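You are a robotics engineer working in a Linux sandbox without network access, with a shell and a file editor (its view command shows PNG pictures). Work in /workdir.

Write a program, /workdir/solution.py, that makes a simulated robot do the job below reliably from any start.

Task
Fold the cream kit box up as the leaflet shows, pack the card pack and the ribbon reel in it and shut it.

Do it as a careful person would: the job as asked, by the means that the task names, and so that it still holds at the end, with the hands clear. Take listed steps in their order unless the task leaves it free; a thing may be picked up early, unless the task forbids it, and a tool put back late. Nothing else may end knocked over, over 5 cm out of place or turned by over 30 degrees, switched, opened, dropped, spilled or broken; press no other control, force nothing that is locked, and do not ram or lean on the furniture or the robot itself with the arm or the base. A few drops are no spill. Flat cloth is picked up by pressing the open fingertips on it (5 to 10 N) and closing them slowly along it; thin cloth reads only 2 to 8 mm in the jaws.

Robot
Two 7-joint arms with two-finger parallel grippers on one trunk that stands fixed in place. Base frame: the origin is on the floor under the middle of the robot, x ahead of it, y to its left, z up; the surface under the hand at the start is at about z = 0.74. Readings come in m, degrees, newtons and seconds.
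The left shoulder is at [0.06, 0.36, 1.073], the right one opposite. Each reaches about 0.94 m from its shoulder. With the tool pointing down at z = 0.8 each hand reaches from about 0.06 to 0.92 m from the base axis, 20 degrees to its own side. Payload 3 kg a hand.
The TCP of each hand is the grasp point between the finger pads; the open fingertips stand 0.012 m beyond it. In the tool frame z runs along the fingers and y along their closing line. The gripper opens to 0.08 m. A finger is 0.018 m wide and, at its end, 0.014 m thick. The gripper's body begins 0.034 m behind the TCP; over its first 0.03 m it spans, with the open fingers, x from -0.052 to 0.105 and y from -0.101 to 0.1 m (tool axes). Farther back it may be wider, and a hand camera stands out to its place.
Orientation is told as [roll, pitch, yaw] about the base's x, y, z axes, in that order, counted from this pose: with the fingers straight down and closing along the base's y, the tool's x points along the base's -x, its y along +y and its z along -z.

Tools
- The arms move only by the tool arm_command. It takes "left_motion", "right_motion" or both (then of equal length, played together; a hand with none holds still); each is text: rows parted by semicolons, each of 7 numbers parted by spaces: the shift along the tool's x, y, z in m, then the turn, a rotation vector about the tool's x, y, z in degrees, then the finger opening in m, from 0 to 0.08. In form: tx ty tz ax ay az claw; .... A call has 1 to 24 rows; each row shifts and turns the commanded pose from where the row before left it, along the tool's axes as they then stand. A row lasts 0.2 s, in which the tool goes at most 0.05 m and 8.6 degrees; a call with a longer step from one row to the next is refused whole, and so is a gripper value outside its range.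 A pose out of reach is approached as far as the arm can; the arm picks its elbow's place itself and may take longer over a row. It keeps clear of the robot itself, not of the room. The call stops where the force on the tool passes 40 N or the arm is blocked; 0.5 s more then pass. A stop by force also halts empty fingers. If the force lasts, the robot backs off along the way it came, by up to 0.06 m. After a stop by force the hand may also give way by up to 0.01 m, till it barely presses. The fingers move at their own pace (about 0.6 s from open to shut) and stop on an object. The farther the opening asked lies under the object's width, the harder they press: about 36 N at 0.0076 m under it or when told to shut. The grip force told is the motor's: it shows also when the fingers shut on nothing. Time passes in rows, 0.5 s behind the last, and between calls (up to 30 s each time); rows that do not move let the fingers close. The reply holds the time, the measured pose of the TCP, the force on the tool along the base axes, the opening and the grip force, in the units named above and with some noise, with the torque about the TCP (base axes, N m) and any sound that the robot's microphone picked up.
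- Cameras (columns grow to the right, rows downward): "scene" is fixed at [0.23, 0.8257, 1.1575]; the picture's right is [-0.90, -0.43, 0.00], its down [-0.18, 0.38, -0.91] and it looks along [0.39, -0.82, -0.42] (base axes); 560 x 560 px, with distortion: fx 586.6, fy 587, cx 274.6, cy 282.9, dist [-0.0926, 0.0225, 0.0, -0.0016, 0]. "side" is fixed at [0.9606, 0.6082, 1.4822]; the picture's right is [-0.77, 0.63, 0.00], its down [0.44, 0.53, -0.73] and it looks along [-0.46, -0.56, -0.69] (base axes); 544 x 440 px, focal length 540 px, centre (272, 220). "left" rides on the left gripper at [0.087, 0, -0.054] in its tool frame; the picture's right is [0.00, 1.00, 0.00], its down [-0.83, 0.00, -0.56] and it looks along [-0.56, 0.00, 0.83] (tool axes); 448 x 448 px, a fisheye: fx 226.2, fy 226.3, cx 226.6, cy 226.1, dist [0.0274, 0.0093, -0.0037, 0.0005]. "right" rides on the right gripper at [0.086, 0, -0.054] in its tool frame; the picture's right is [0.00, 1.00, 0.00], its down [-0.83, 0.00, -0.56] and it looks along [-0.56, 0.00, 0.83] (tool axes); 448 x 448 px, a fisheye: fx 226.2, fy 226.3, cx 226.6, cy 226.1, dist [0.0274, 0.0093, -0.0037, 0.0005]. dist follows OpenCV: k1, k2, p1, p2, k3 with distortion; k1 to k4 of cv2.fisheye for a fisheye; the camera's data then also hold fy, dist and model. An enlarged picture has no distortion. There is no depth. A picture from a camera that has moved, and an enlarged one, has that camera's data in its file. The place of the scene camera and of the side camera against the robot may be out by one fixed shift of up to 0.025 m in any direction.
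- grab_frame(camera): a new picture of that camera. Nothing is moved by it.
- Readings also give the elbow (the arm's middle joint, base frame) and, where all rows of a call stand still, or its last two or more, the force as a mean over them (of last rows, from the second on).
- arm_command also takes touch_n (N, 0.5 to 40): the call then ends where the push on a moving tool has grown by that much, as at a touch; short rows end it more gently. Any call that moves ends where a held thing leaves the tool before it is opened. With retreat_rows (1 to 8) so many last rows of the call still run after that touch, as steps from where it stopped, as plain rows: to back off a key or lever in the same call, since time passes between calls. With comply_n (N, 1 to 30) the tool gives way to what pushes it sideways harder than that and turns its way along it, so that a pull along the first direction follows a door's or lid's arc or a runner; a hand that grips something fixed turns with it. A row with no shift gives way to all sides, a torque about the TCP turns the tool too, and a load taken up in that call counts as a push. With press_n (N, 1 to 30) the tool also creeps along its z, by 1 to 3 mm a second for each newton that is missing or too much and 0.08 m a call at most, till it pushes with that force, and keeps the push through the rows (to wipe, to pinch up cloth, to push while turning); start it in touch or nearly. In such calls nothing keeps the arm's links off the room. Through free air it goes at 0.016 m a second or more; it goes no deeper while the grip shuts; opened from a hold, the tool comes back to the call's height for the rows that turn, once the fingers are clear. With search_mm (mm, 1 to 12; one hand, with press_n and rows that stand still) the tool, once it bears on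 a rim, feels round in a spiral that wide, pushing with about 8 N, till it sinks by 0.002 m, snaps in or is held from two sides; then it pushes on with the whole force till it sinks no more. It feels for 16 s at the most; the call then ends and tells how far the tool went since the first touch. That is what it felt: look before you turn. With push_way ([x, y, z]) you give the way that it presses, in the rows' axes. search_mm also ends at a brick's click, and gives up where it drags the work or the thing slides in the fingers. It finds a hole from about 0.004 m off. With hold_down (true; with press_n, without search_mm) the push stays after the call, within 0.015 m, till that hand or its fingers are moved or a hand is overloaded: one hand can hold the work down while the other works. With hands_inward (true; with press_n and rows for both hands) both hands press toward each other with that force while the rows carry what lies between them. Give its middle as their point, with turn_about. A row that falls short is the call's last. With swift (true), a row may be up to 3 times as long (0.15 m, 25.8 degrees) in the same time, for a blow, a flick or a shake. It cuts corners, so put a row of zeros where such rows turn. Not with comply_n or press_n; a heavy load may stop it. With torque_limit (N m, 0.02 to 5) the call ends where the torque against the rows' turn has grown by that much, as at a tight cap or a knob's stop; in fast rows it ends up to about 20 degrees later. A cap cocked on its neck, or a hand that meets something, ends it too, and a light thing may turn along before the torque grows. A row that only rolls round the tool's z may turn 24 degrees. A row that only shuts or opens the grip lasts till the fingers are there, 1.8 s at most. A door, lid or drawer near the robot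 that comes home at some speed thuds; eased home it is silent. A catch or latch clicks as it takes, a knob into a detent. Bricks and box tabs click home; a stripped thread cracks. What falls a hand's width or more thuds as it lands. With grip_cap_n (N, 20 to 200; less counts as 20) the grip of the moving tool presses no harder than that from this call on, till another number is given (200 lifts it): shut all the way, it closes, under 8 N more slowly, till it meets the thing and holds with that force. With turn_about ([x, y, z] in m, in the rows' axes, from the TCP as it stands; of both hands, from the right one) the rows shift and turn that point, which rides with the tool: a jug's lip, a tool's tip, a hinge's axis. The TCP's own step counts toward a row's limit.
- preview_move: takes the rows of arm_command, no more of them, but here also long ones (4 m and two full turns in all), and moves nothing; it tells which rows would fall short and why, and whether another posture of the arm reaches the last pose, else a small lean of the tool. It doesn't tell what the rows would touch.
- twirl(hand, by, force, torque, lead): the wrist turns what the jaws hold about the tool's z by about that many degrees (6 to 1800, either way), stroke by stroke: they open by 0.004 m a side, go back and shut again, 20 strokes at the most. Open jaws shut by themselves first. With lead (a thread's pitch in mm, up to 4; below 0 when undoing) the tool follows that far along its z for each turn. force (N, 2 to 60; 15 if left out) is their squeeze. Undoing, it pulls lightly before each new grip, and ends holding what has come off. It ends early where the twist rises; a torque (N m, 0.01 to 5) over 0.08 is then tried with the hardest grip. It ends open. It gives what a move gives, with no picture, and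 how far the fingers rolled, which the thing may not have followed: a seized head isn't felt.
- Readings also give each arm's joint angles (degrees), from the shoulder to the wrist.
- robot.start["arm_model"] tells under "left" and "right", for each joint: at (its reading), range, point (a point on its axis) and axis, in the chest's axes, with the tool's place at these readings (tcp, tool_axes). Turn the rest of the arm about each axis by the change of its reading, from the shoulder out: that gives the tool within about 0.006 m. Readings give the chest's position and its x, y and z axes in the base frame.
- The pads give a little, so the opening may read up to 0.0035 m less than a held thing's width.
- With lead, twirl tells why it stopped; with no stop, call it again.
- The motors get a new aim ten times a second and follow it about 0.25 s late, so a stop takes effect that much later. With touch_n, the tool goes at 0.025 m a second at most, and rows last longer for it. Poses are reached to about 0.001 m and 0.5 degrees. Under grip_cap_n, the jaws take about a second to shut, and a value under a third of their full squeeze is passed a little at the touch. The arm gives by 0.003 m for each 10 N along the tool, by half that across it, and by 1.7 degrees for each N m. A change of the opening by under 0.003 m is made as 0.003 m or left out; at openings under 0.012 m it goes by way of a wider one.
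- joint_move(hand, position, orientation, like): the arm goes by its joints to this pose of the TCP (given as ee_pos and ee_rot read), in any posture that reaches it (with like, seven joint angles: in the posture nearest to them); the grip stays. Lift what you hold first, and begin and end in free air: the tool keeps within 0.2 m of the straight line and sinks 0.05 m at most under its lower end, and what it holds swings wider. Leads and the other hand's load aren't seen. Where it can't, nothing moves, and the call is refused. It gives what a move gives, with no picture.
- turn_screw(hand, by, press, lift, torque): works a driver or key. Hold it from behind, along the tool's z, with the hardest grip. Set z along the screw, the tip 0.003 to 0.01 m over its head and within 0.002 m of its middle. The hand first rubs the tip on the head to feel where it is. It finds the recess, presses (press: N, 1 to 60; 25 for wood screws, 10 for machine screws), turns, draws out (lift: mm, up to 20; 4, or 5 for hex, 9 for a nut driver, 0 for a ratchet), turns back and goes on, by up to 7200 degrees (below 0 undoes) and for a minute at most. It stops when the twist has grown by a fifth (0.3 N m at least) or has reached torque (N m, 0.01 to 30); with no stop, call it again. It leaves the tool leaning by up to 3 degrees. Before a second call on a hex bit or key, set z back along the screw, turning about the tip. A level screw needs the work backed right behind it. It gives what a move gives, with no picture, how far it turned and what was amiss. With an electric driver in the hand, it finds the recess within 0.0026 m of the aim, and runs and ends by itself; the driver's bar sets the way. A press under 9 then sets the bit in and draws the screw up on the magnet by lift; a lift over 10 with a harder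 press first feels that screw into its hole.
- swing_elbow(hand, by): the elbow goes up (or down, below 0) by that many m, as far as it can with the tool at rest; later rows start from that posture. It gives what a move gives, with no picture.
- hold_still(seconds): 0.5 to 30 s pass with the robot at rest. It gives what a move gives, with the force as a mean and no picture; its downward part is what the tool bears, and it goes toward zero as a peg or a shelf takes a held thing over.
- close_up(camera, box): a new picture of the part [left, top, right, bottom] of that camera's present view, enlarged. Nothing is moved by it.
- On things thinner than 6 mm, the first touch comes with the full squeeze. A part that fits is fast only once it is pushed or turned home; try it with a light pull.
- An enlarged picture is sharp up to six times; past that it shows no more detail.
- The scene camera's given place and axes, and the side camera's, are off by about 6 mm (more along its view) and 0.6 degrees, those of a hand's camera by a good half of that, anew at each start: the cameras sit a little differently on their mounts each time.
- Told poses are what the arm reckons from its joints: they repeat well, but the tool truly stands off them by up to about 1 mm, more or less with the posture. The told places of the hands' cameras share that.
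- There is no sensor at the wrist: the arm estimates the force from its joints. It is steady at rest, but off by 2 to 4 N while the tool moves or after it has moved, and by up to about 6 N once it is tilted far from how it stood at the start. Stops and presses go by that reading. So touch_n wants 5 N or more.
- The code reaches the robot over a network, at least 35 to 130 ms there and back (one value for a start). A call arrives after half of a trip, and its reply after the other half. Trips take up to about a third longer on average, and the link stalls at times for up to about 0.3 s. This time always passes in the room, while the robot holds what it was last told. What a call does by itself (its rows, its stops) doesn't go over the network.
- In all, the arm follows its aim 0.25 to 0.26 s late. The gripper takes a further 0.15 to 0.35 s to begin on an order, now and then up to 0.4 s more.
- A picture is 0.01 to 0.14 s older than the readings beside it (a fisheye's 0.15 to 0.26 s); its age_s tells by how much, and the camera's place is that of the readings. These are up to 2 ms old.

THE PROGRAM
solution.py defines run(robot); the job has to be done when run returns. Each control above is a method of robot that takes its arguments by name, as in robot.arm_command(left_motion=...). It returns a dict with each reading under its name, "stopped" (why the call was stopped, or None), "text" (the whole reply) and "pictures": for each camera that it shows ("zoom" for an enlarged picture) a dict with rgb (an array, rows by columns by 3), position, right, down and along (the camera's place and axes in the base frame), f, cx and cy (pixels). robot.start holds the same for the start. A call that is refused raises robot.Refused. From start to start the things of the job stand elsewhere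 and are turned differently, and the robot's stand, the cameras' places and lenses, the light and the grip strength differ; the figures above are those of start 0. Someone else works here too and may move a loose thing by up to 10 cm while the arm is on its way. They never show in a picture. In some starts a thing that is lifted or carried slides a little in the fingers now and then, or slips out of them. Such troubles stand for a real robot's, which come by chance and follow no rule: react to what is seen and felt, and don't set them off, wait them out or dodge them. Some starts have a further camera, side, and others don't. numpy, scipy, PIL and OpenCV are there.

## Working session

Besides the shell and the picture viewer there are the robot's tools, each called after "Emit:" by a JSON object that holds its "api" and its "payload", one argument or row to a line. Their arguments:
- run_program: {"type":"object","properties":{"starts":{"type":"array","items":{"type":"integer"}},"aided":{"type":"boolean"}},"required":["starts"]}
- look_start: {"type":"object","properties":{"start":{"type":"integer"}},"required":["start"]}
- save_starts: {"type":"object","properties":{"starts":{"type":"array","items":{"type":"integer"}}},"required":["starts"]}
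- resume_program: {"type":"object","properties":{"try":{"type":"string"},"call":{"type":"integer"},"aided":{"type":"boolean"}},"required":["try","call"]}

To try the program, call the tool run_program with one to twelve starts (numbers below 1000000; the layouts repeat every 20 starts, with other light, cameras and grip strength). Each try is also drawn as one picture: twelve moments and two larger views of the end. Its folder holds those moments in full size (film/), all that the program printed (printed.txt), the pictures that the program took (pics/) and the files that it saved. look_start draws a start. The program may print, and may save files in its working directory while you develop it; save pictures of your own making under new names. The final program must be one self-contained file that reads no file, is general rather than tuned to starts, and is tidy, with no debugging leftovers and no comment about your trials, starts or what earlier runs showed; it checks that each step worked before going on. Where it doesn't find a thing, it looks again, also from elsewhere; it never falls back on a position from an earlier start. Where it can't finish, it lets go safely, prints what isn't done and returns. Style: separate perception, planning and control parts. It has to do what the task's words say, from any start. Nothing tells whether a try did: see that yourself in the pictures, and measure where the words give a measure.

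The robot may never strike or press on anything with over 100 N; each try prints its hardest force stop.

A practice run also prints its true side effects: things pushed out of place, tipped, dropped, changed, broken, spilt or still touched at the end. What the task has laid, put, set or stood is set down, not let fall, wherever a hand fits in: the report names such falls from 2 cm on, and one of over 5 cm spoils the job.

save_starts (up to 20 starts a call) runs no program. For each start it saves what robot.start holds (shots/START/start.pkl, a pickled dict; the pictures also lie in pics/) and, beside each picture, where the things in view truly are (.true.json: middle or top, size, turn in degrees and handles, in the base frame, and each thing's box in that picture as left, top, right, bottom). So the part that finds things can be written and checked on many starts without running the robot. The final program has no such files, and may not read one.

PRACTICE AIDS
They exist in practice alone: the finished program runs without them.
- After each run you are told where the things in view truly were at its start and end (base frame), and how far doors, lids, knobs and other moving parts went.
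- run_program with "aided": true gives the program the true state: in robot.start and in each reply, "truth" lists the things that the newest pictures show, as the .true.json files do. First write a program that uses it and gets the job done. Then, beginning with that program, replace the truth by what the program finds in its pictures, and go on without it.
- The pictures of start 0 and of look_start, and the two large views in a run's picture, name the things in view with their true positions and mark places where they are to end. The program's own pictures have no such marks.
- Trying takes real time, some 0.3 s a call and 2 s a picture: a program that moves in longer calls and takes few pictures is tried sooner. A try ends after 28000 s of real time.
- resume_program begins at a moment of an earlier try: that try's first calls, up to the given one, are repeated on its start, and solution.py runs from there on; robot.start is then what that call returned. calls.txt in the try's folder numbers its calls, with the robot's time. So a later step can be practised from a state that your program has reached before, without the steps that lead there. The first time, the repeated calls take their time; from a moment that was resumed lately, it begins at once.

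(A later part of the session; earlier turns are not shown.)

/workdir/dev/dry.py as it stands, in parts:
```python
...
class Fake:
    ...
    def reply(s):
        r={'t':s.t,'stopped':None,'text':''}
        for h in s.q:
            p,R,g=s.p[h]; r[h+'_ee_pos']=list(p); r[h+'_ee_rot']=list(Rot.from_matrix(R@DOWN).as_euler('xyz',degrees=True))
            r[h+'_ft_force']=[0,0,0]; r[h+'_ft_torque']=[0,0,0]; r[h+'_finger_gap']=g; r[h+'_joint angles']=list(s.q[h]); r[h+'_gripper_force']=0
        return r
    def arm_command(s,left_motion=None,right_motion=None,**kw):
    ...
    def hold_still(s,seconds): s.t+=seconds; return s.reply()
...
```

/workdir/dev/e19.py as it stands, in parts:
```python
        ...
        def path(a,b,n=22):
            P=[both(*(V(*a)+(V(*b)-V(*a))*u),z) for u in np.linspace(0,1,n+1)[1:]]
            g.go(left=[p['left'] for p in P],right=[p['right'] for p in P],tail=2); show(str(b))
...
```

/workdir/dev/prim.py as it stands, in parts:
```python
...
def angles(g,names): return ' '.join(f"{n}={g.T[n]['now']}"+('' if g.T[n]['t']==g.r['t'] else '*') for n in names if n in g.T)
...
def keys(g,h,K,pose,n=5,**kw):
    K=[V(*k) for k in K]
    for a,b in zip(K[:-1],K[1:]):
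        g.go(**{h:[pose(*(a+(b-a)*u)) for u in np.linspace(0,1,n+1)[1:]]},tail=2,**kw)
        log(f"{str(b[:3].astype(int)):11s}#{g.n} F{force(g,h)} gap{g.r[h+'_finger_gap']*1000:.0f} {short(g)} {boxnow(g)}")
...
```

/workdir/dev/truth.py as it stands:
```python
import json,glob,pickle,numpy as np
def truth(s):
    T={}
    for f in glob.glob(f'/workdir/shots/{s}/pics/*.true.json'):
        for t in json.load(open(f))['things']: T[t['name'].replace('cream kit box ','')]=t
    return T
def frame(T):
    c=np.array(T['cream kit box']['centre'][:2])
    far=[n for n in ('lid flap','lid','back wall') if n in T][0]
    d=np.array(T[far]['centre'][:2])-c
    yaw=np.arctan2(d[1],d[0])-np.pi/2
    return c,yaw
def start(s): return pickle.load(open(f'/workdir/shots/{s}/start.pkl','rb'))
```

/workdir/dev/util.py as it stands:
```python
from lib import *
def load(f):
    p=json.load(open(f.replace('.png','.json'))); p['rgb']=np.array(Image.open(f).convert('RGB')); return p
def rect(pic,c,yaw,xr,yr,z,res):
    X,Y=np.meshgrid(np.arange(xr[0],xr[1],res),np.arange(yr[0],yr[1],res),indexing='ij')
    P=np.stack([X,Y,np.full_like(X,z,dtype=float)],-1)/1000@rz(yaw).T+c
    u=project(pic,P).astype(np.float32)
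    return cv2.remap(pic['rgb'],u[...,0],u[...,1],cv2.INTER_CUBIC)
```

```bash
cd /workdir; d=runs/047_start16; ls $d; head -c 900 $d/calls.txt; echo; python3 - <<'E'
import sys; sys.path.insert(0,'dev')
from model import *
for h in ('left','right'): print(h,AM[h]['range'])
E
ls runs | wc -l; du -sh runs
```

```text
calls.txt
film
film.png
log.txt
pics
printed.txt
solution.py
1 3.3 s arm_command
2 4.8 s arm_command
3 6.1 s arm_command
4 7.9 s arm_command
5 9.6 s arm_command
6 11.2 s arm_command
7 12.6 s arm_command
8 14.7 s arm_command
9 15.9 s arm_command
10 17.0 s arm_command
11 18.8 s arm_command
12 20.6 s arm_command
13 22.3 s arm_command
14 24.1 s arm_command
15 25.9 s arm_command
16 27.6 s arm_command
17 30.6 s arm_command
18 32.1 s arm_command
19 33.5 s arm_command
20 34.7 s arm_command
21 36.8 s arm_command
22 38.0 s arm_command
23 39.1 s arm_command
24 40.3 s arm_command
25 42.1 s arm_command
26 43.8 s arm_command
27 45.6 s arm_command
28 47.4 s arm_command
29 48.9 s arm_command
30 50.6 s arm_command
31 53.0 s arm_command
32 54.5 s arm_command
33 55.9 s arm_command
34 57.2 s arm_command
35 59.4 s arm_command
36 61.1 s arm_command
37 62.9 s arm_command
38 64.7 s arm_command
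39 66.4 s arm_command
40 68.0 s arm_command
41 69.2 s arm_command
42 70.3 s ar
left [[-164.0, 164.0], [-99.0, 99.0], [-164.0, 164.0], [6.0, 174.0], [-164.0, 164.0], [-33.0, 179.0], [-209.0, 119.0]]
right [[-164.0, 164.0], [-99.0, 99.0], [-164.0, 164.0], [6.0, 174.0], [-164.0, 164.0], [-33.0, 179.0], [-209.0, 119.0]]
51
237M	runs
```

```bash
cd /workdir; ls runs/047_start16/pics | head -20; ls runs/052_start16/pics | head; ls runs/038_start16/pics | head; cat runs/052_start16/printed.txt | head -20 | cut -c1-300; tail -3 runs/047_start16/calls.txt; cat shots/16/pics/000_left.json; python3 - <<'E'
import pickle
S=pickle.load(open('/workdir/shots/16/start.pkl','rb')); print(S.keys()); print({k:v for k,v in S['pictures']['left'].items() if k!='rgb'}); print(S['text'][:1500])
E
```

```text
323_zoom.json
323_zoom.png
324_zoom.json
324_zoom.png
000_left.json
000_left.png
000_right.json
000_right.png
000_scene.json
000_scene.png
000_side.json
000_side.png
039_zoom.json
039_zoom.png
318_zoom.json
318_zoom.png
319_zoom.json
319_zoom.png
330_zoom.json
330_zoom.png
331_zoom.json
331_zoom.png
274 622.0 s arm_command
275 622.0 s close_up
276 622.1 s close_up
{"position": [0.5518, 0.1236, 1.0906], "right": [0.0023, 1.0, 0.0008], "down": [0.8269, -0.0024, 0.5624], "along": [0.5624, -0.0006, -0.8269], "f": 226.2, "cx": 226.6, "cy": 226.1, "fy": 226.3, "dist": [0.0274, 0.0093, -0.0037, 0.0005], "model": "fisheye", "age_s": 0.213}dict_keys(['stopped', 'text', 't', 'left_ee_pos', 'left_ee_rot', 'left_ft_force', 'left_ft_torque', 'left_finger_gap', 'left_gripper_force', 'left_joint angles', 'left_elbow', 'right_ee_pos', 'right_ee_rot', 'right_ft_force', 'right_ft_torque', 'right_finger_gap', 'right_gripper_force', 'right_joint angles', 'right_elbow', 'chest position', 'chest axes', 'pictures',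 'arm_model'])
{'position': array([0.5518, 0.1236, 1.0906]), 'right': array([2.3e-03, 1.0e+00, 8.0e-04]), 'down': array([ 0.8269, -0.0024,  0.5624]), 'along': array([ 5.624e-01, -6.000e-04, -8.269e-01]), 'f': 226.2, 'cx': 226.6, 'cy': 226.1, 'fy': 226.3, 'dist': array([ 0.0274,  0.0093, -0.0037,  0.0005]), 'model': 'fisheye', 'age_s': 0.213}
t: 0.0
left_ee_pos: [0.6388, 0.1244, 1.0371]
left_ee_rot: [0.1, 0.0, -0.1]
left_ft_force: [0.0, 0.0, 0.0]
left_ft_torque: [0.0, 0.0, 0.0]
left_finger_gap: 0.0801
left_gripper_force: 0.1
left_joint angles: [17.8, 14.9, 4.8, 104.0, -1.5, 61.2, 23.0]
left_elbow: [0.211, 0.3041, 1.3569]
right_ee_pos: [0.4417, -0.3132, 1.0676]
right_ee_rot: [0.0, 0.0, 0.1]
right_ft_force: [0.0, 0.0, 0.0]
right_ft_torque: [0.0, 0.0, 0.0]
right_finger_gap: 0.0801
right_gripper_force: 0.1
right_joint angles: [2.0, -28.8, 4.6, 147.8, 2.5, 60.8, 4.8]
right_elbow: [-0.0199, -0.356, 1.3901]
chest position: [-0.0001, -0.0, 1.0729]
chest axes: [[1.0, 0.0004, 0.0], [-0.0004, 1.0, 0.0], [0.0, 0.0, 1.0]]
```

```bash
mkdir -p /workdir/src; cd /workdir/src
cat > a_geometry.py <<'E'
"""Folds the cream kit box, packs the card pack and the ribbon reel in it and shuts it.

Card springs back, so every crease is bent past its angle by one hand while the other holds
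the box down. The hand cameras follow the box and its creases, and each step is checked.

Lengths are in mm, angles in degrees, forces in N. The box frame has its origin on the table
under the middle of the base; X runs across the box, away from the robot, and Y toward the lid.
"""
from collections import namedtuple

import cv2
import numpy as np
from scipy.spatial.transform import Rotation

# ======================================================================================
# Geometry
# ======================================================================================

LEFT, RIGHT = HANDS = ("left", "right")
NEAR, FAR = -1, 1
X, Y, Z = np.eye(3)
DOWN = np.diag([-1.0, 1.0, -1.0])
TABLE_Z = 740.0

# The gripper, in its tool frame.
TIP = 12.0
HALF_WIDTH = 9.0
THICKNESS = 14.0
WIDE_OPEN = 80.0

Pose = namedtuple("Pose", "position axes gap")


def vec(*values):
    return np.array(values, float)


def unit(vector):
    return vector / np.maximum(np.linalg.norm(vector, axis=-1, keepdims=True), 1e-9)


def heading(angle):
    return vec(np.cos(np.radians(angle)), np.sin(np.radians(angle)))


def turn(axis, angle):
    return cv2.Rodrigues(np.asarray(axis, float) * np.radians(angle))[0]


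def attitude(yaw, lean_x=0.0, lean_y=0.0):
    """Axes of a downward tool whose top leans toward +X and +Y by the given angles."""
    return turn(X, -lean_y) @ turn(Y, lean_x) @ turn(Z, yaw) @ DOWN


def at(point, axes, gap=None, tool_point=(0, 0, TIP)):
    """The pose that puts a point of the tool at a point in space. No gap: the jaws stay."""
    return Pose(vec(*point) - axes @ vec(*tool_point), axes, gap)


def moved(pose, shift):
    return pose._replace(position=pose.position + shift)


def blend(first, last, count):
    """count evenly spaced values after first, ending with last."""
    return np.linspace(first, last, count + 1)[1:]


class Unfinished(Exception):
    """The job cannot go on."""


# ======================================================================================
# The box: panels of the flat blank and the creases between them
# ======================================================================================

CARD = 3.0
MID = CARD / 2
HALF_X, HALF_Y = 86.5, 66.5
WALL = 53.0
WALL_TOP = 7.0
INNER_WALL = 51.0
TAB = 3.0
EAR_HINGE = 63.3
LID = 123.1
WING_HINGE, WING = 82.0, 44.5
FLAP = 44.3
RIM = MID + WALL
LID_HINGE = HALF_Y + WALL
FLAP_HINGE = LID_HINGE + LID
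INNER_END = -(HALF_Y + WALL + WALL_TOP + INNER_WALL)

Panel = namedtuple("Panel", "parent hinge outward outline")


def part(kind, side):
    return ("far " if side == FAR else "near ") + kind


def blank_panels():
    def whole(half):
        return np.array(half + [(-x, y) for x, y in reversed(half)], float)

    top, inner = -HALF_Y - WALL, -HALF_Y - WALL - WALL_TOP
    panels = {
        "base": Panel(None, None, None, whole([(HALF_X, -HALF_Y), (HALF_X, HALF_Y)])),
        "front wall": Panel("base", -HALF_Y * Y, -Y,
                            whole([(HALF_X, -HALF_Y), (88, -73), (88, top)])),
        "wall top": Panel("front wall", top * Y, -Y, whole([(84, top), (84, inner)])),
        "inner wall": Panel("wall top", inner * Y, -Y, whole([
            (83.7, inner), (81, INNER_END), (65.5, INNER_END), (63.5, INNER_END - TAB),
            (31.5, INNER_END - TAB), (29.5, INNER_END)])),
        "back wall": Panel("base", HALF_Y * Y, Y, whole([(HALF_X, HALF_Y), (HALF_X, LID_HINGE)])),
        "lid": Panel("back wall", LID_HINGE * Y, Y, whole([(82.5, LID_HINGE), (82.5, FLAP_HINGE)])),
        "flap": Panel("lid", FLAP_HINGE * Y, Y, whole([(77, FLAP_HINGE), (65.3, FLAP_HINGE + FLAP)])),
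    }
    side_wall = np.array([(HALF_X, -63.5), (HALF_X + WALL, -63.5), (HALF_X + WALL, 63.5), (HALF_X, 63.5)])
    ear = np.array([(89.5, EAR_HINGE), (137.3, EAR_HINGE), (137.3, 103), (128, 123), (89.5, 123)])
    wing = np.array([(WING_HINGE, 125.5), (90.5, 127.5), (100, 133.5), (108.5, 143), (118, 158),
                     (WING_HINGE + WING, 175), (WING_HINGE + WING, 219), (WING_HINGE, 236)])
    for side in (NEAR, FAR):
        wall = part("side", side)
        panels[wall] = Panel("base", side * HALF_X * X, side * X, side_wall * (side, 1))
        panels[part("front ear", side)] = Panel(wall, -EAR_HINGE * Y, -Y, ear * (side, -1))
        panels[part("back ear", side)] = Panel(wall, EAR_HINGE * Y, Y, ear * (side, 1))
        panels[part("wing", side)] = Panel("lid", side * WING_HINGE * X, side * X, wing * (side, 1))
    return panels


PANELS = blank_panels()
CREASES = [name for name in PANELS if name != "base"]


class Box:
    """Where the box stands and how far each crease is folded."""

    def __init__(self, x, y, yaw, angles=None):
        self.x, self.y, self.yaw = float(x), float(y), float(yaw)
        self.angles = dict(angles or dict.fromkeys(CREASES, 0.0))
        self.origin = vec(x, y, TABLE_Z)
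        self.axes = turn(Z, yaw)

    def placed(self, x, y, yaw):
        return Box(x, y, yaw, self.angles)

    def folded(self, angles):
        return Box(self.x, self.y, self.yaw, {**self.angles, **angles})

    def to_world(self, pose):
        return Pose(self.origin + self.axes @ pose.position, self.axes @ pose.axes, pose.gap)

    def from_world(self, pose):
        return Pose((pose.position - self.origin) @ self.axes, self.axes.T @ pose.axes, pose.gap)

    def frames(self):
        """For each panel, the rotation and shift from flat blank to world coordinates."""
        frames = {"base": (self.axes, self.origin)}
        for name in CREASES:
            parent, hinge, outward, _ = PANELS[name]
            axes, shift = frames[parent]
            fold = turn((outward[1], -outward[0], 0), self.angles[name])
            pivot = hinge + MID * Z
            frames[name] = axes @ fold, shift + axes @ (pivot - fold @ pivot)
        return frames

E
cat > d_arms.py <<'E'

# ======================================================================================
# Control: the arms
# ======================================================================================

SHOULDERS = {LEFT: vec(60, 360, 1073), RIGHT: vec(60, -360, 1073)}
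MIDDLE_YAW = {LEFT: -60.0, RIGHT: 90.0}
ROW_TURN = 8.0
CALL_ROWS = 24


class Blocked(Exception):
    """A move was stopped by force or fell short."""


def lean_and_yaw(hand, axes):
    """Splits tool axes into a lean (rotation vector) and a yaw within that wrist's range."""
    pivot = np.cross(-Z, axes[:, 2])
    lean = unit(pivot) * np.degrees(np.arctan2(np.linalg.norm(pivot), -axes[2, 2]))
    upright = turn(lean, -1) @ axes @ DOWN
    yaw = np.degrees(np.arctan2(upright[1, 0], upright[0, 0]))
    return lean, (yaw - MIDDLE_YAW[hand] + 180) % 360 - 180 + MIDDLE_YAW[hand]


def rows_between(hand, start, path, step):
    """Poses from start along the path, each within one row's shift and turn of the last."""
    poses = []
    for goal in path:
        gap = start.gap if goal.gap is None else goal.gap
        (lean0, yaw0), (lean1, yaw1) = lean_and_yaw(hand, start.axes), lean_and_yaw(hand, goal.axes)
        angle = np.linalg.norm(lean1 - lean0) + abs(yaw1 - yaw0)
        count = int(np.ceil(max(np.linalg.norm(goal.position - start.position) / step,
                                angle / ROW_TURN, 1) - 1e-6))
        for share in blend(0, 1, count):
            axes = turn(lean0 + share * (lean1 - lean0), 1) @ attitude(yaw0 + share * (yaw1 - yaw0))
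            poses.append(Pose(start.position + share * (goal.position - start.position), axes, gap))
        start = poses[-1]
    return poses


def motion_text(start, poses):
    rows = []
    for pose in poses:
        shift = (pose.position - start.position) @ start.axes / 1000
        twist = Rotation.from_matrix(start.axes.T @ pose.axes).as_rotvec(degrees=True)
        rows.append(" ".join(f"{value:.6f}" for value in (*shift, *twist, pose.gap / 1000)))
        start = pose
    return ";".join(rows)


class Arms:
    """Turns paths of world poses into calls, and keeps the readings and the commanded poses."""

    def __init__(self, robot):
        self.robot = robot
        self.reading = robot.start
        self.heard = ""
        self.aim = {}
        for hand in HANDS:
            pose = self.pose(hand)
            self.aim[hand] = pose._replace(gap=float(np.clip(round(pose.gap), 0, WIDE_OPEN)))

    def pose(self, hand):
        turned = Rotation.from_euler("xyz", self.reading[hand + "_ee_rot"], degrees=True)
        return Pose(1000 * vec(*self.reading[hand + "_ee_pos"]), turned.as_matrix() @ DOWN,
                    1000 * self.reading[hand + "_finger_gap"])

    def force(self, hand):
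        return vec(*self.reading[hand + "_ft_force"])

    def take(self, reply):
        self.reading = reply
        self.heard += str(reply.get("heard") or "")

    def resync(self, hand):
        self.aim[hand] = self.pose(hand)._replace(gap=self.aim[hand].gap)

    def wait(self, seconds):
        self.take(self.robot.hold_still(seconds=seconds))

    def move(self, paths, step=40.0, settle=0, **options):
        """Plays a path for each hand named. False if a touch or a lost grip ended it early."""
        rows = {hand: rows_between(hand, self.aim[hand], path, step) for hand, path in paths.items()}
        length = max(map(len, rows.values())) + settle
        for poses in rows.values():
            poses += poses[-1:] * (length - len(poses))
        for first in range(0, length, CALL_ROWS):
            chunk = {hand: poses[first:first + CALL_ROWS] for hand, poses in rows.items()}
            motions = {hand + "_motion": motion_text(self.aim[hand], poses) for hand, poses in chunk.items()}
            self.take(self.robot.arm_command(**motions, **options))
            stopped, short = self.reading["stopped"], "out of reach" in self.reading["text"]
            for hand, poses in chunk.items():
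                self.aim[hand] = poses[-1]
                if stopped or short or "press_n" in options:
                    self.resync(hand)
            if short or (stopped and "touch_n" not in options and "left the tool" not in stopped):
                raise Blocked(stopped or "out of reach")
            if stopped:
                return False
        return True

    def travel(self, paths, step=40.0, settle=1):
        """A move that ends in free air, where the commanded pose can be read back."""
        done = self.move(paths, step, settle)
        for hand in paths:
            self.resync(hand)
        return done

    def jaws(self, hand, gap):
        return self.move({hand: [self.aim[hand]._replace(gap=gap)]}, settle=4)

    def bear_down(self, hand, force, tare):
        """From 2 mm above a surface, presses on it and keeps the push after the call."""
        start = self.aim[hand]
        inward = unit((SHOULDERS[hand] - start.position) * (1, 1, 0)) * force / 8
        loaded = moved(start, 0.7 * inward - (2 + force / 4) * Z)
        self.move({hand: [loaded]}, step=3, settle=2)
        rows = [moved(loaded, 0.3 * inward * min(1, row / 3)) for row in range(6)]
        self.move({hand: rows}, press_n=float(np.clip(force + tare[2], 5, 30)), hold_down=True,
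                  push_way=[float(value) for value in -Z @ start.axes])

    def lift(self, hand, height):
        """Takes the push off and rises straight up."""
        self.resync(hand)
        self.travel({hand: [moved(self.aim[hand], rise * Z) for rise in (12, max(height, 14))]})

E
cat ../dev/opt.py | head -60
```

```text
import sys; sys.path.insert(0,'/workdir/dev')
from clear import *
Q0={h:np.array(S0[h+'_joint angles'],float) for h in ('left','right')}
SG={}
for h in Q0:
    q=Q0[h].copy(); C0=fk(h,q)[1]; q[6]+=10; SG[h]=np.sign(Rot.from_matrix(fk(h,q)[1]@C0.T).as_rotvec()[2])
def solve(h,box,tip,yaw,lx,ly,off,gap):
    R=rx(-ly)@ry(lx)@rz(yaw)@DOWN; c=V(box[0],box[1],0.74); p=c+V(*tip)/1000-R@V(*off)/1000
    q=Q0[h].copy(); q[6]+=SG[h]*yaw
    q,e=track(h,q,p+V(0,0,0.06),R); q,e=track(h,q,p,R)
    lo,hi=np.array(AM[h]['range']).T
    return (p,R,gap/1000),q,e*1000,np.minimum(q-lo,hi-q).min(),c
def holdspec(X,Y,yaw,lx,ly,gap,z=3):
    R=rx(-ly)@ry(lx)@rz(yaw)@DOWN
    return ((X,Y,z+9*abs(R[2,0])+(gap/2+14)*abs(R[2,1])),yaw,lx,ly,(0,0,12),gap)
def ev(boxes,hh,hold,works,verbose=False,leaf=185):
    hw='left' if hh=='right' else 'right'; o=dict(hand=(999,),arm=(999,),lim=(999,),err=(0,),card=(999,),leaf=(999,))
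    for b in boxes:
        H=solve(hh,b,*hold)
        for k,(w,ang) in enumerate(works):
            W=solve(hw,b,*w); L,R=(H,W) if hh=='left' else (W,H)
            o['arm']=min(o['arm'],arms(L[1],R[1],L[0],R[0])+(b,k))
            o['lim']=min(o['lim'],(round(H[3]),hh,b),(round(W[3]),hw,b,k)); o['err']=max(o['err'],(round(H[2]),hh,b),(round(W[2]),hw,b,k))
            if b is boxes[0]:
                o['hand']=min(o['hand'],hand_hand(L[0],R[0])+(k,))
                o['card']=min(o['card'],hand_card(hh,H[0],H[4],np.eye(3),ang,True if False else False)+('h',k),hand_card(hw,W[0],W[4],np.eye(3),ang)+('w',k))
                for h,S in ((hh,H),(hw,W)):
                    for n,P in hand_pts(h,S[0]).items():
                        P=(P-S[4])*1000; o['leaf']=min(o['leaf'],(round((leaf+0.72*P[:,2]-P[:,0]).min()*0.81),h,n))
    sc=min(o['hand'][0]-18,(o['arm'][0]-45)*0.6,o['lim'][0]-8,(o['card'][0]-4)*3,o['leaf'][0]-8)-5*max(0,o['err'][0]-1)
    return (sc,o) if verbose else sc
def search(f,x0,lo,hi,n=150,seed=0):
    rng=np.random.default_rng(seed); x=V(*x0); lo,hi=V(*lo),V(*hi); best=f(x)
    for i in range(n):
        y=np.clip(x+rng.normal(size=len(x))*(hi-lo)*0.25*(1-i/n*0.8)*(rng.random(len(x))<0.5),lo,hi).round(); s=f(y)
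        if s>best: best,x=s,y
    return best,x
```

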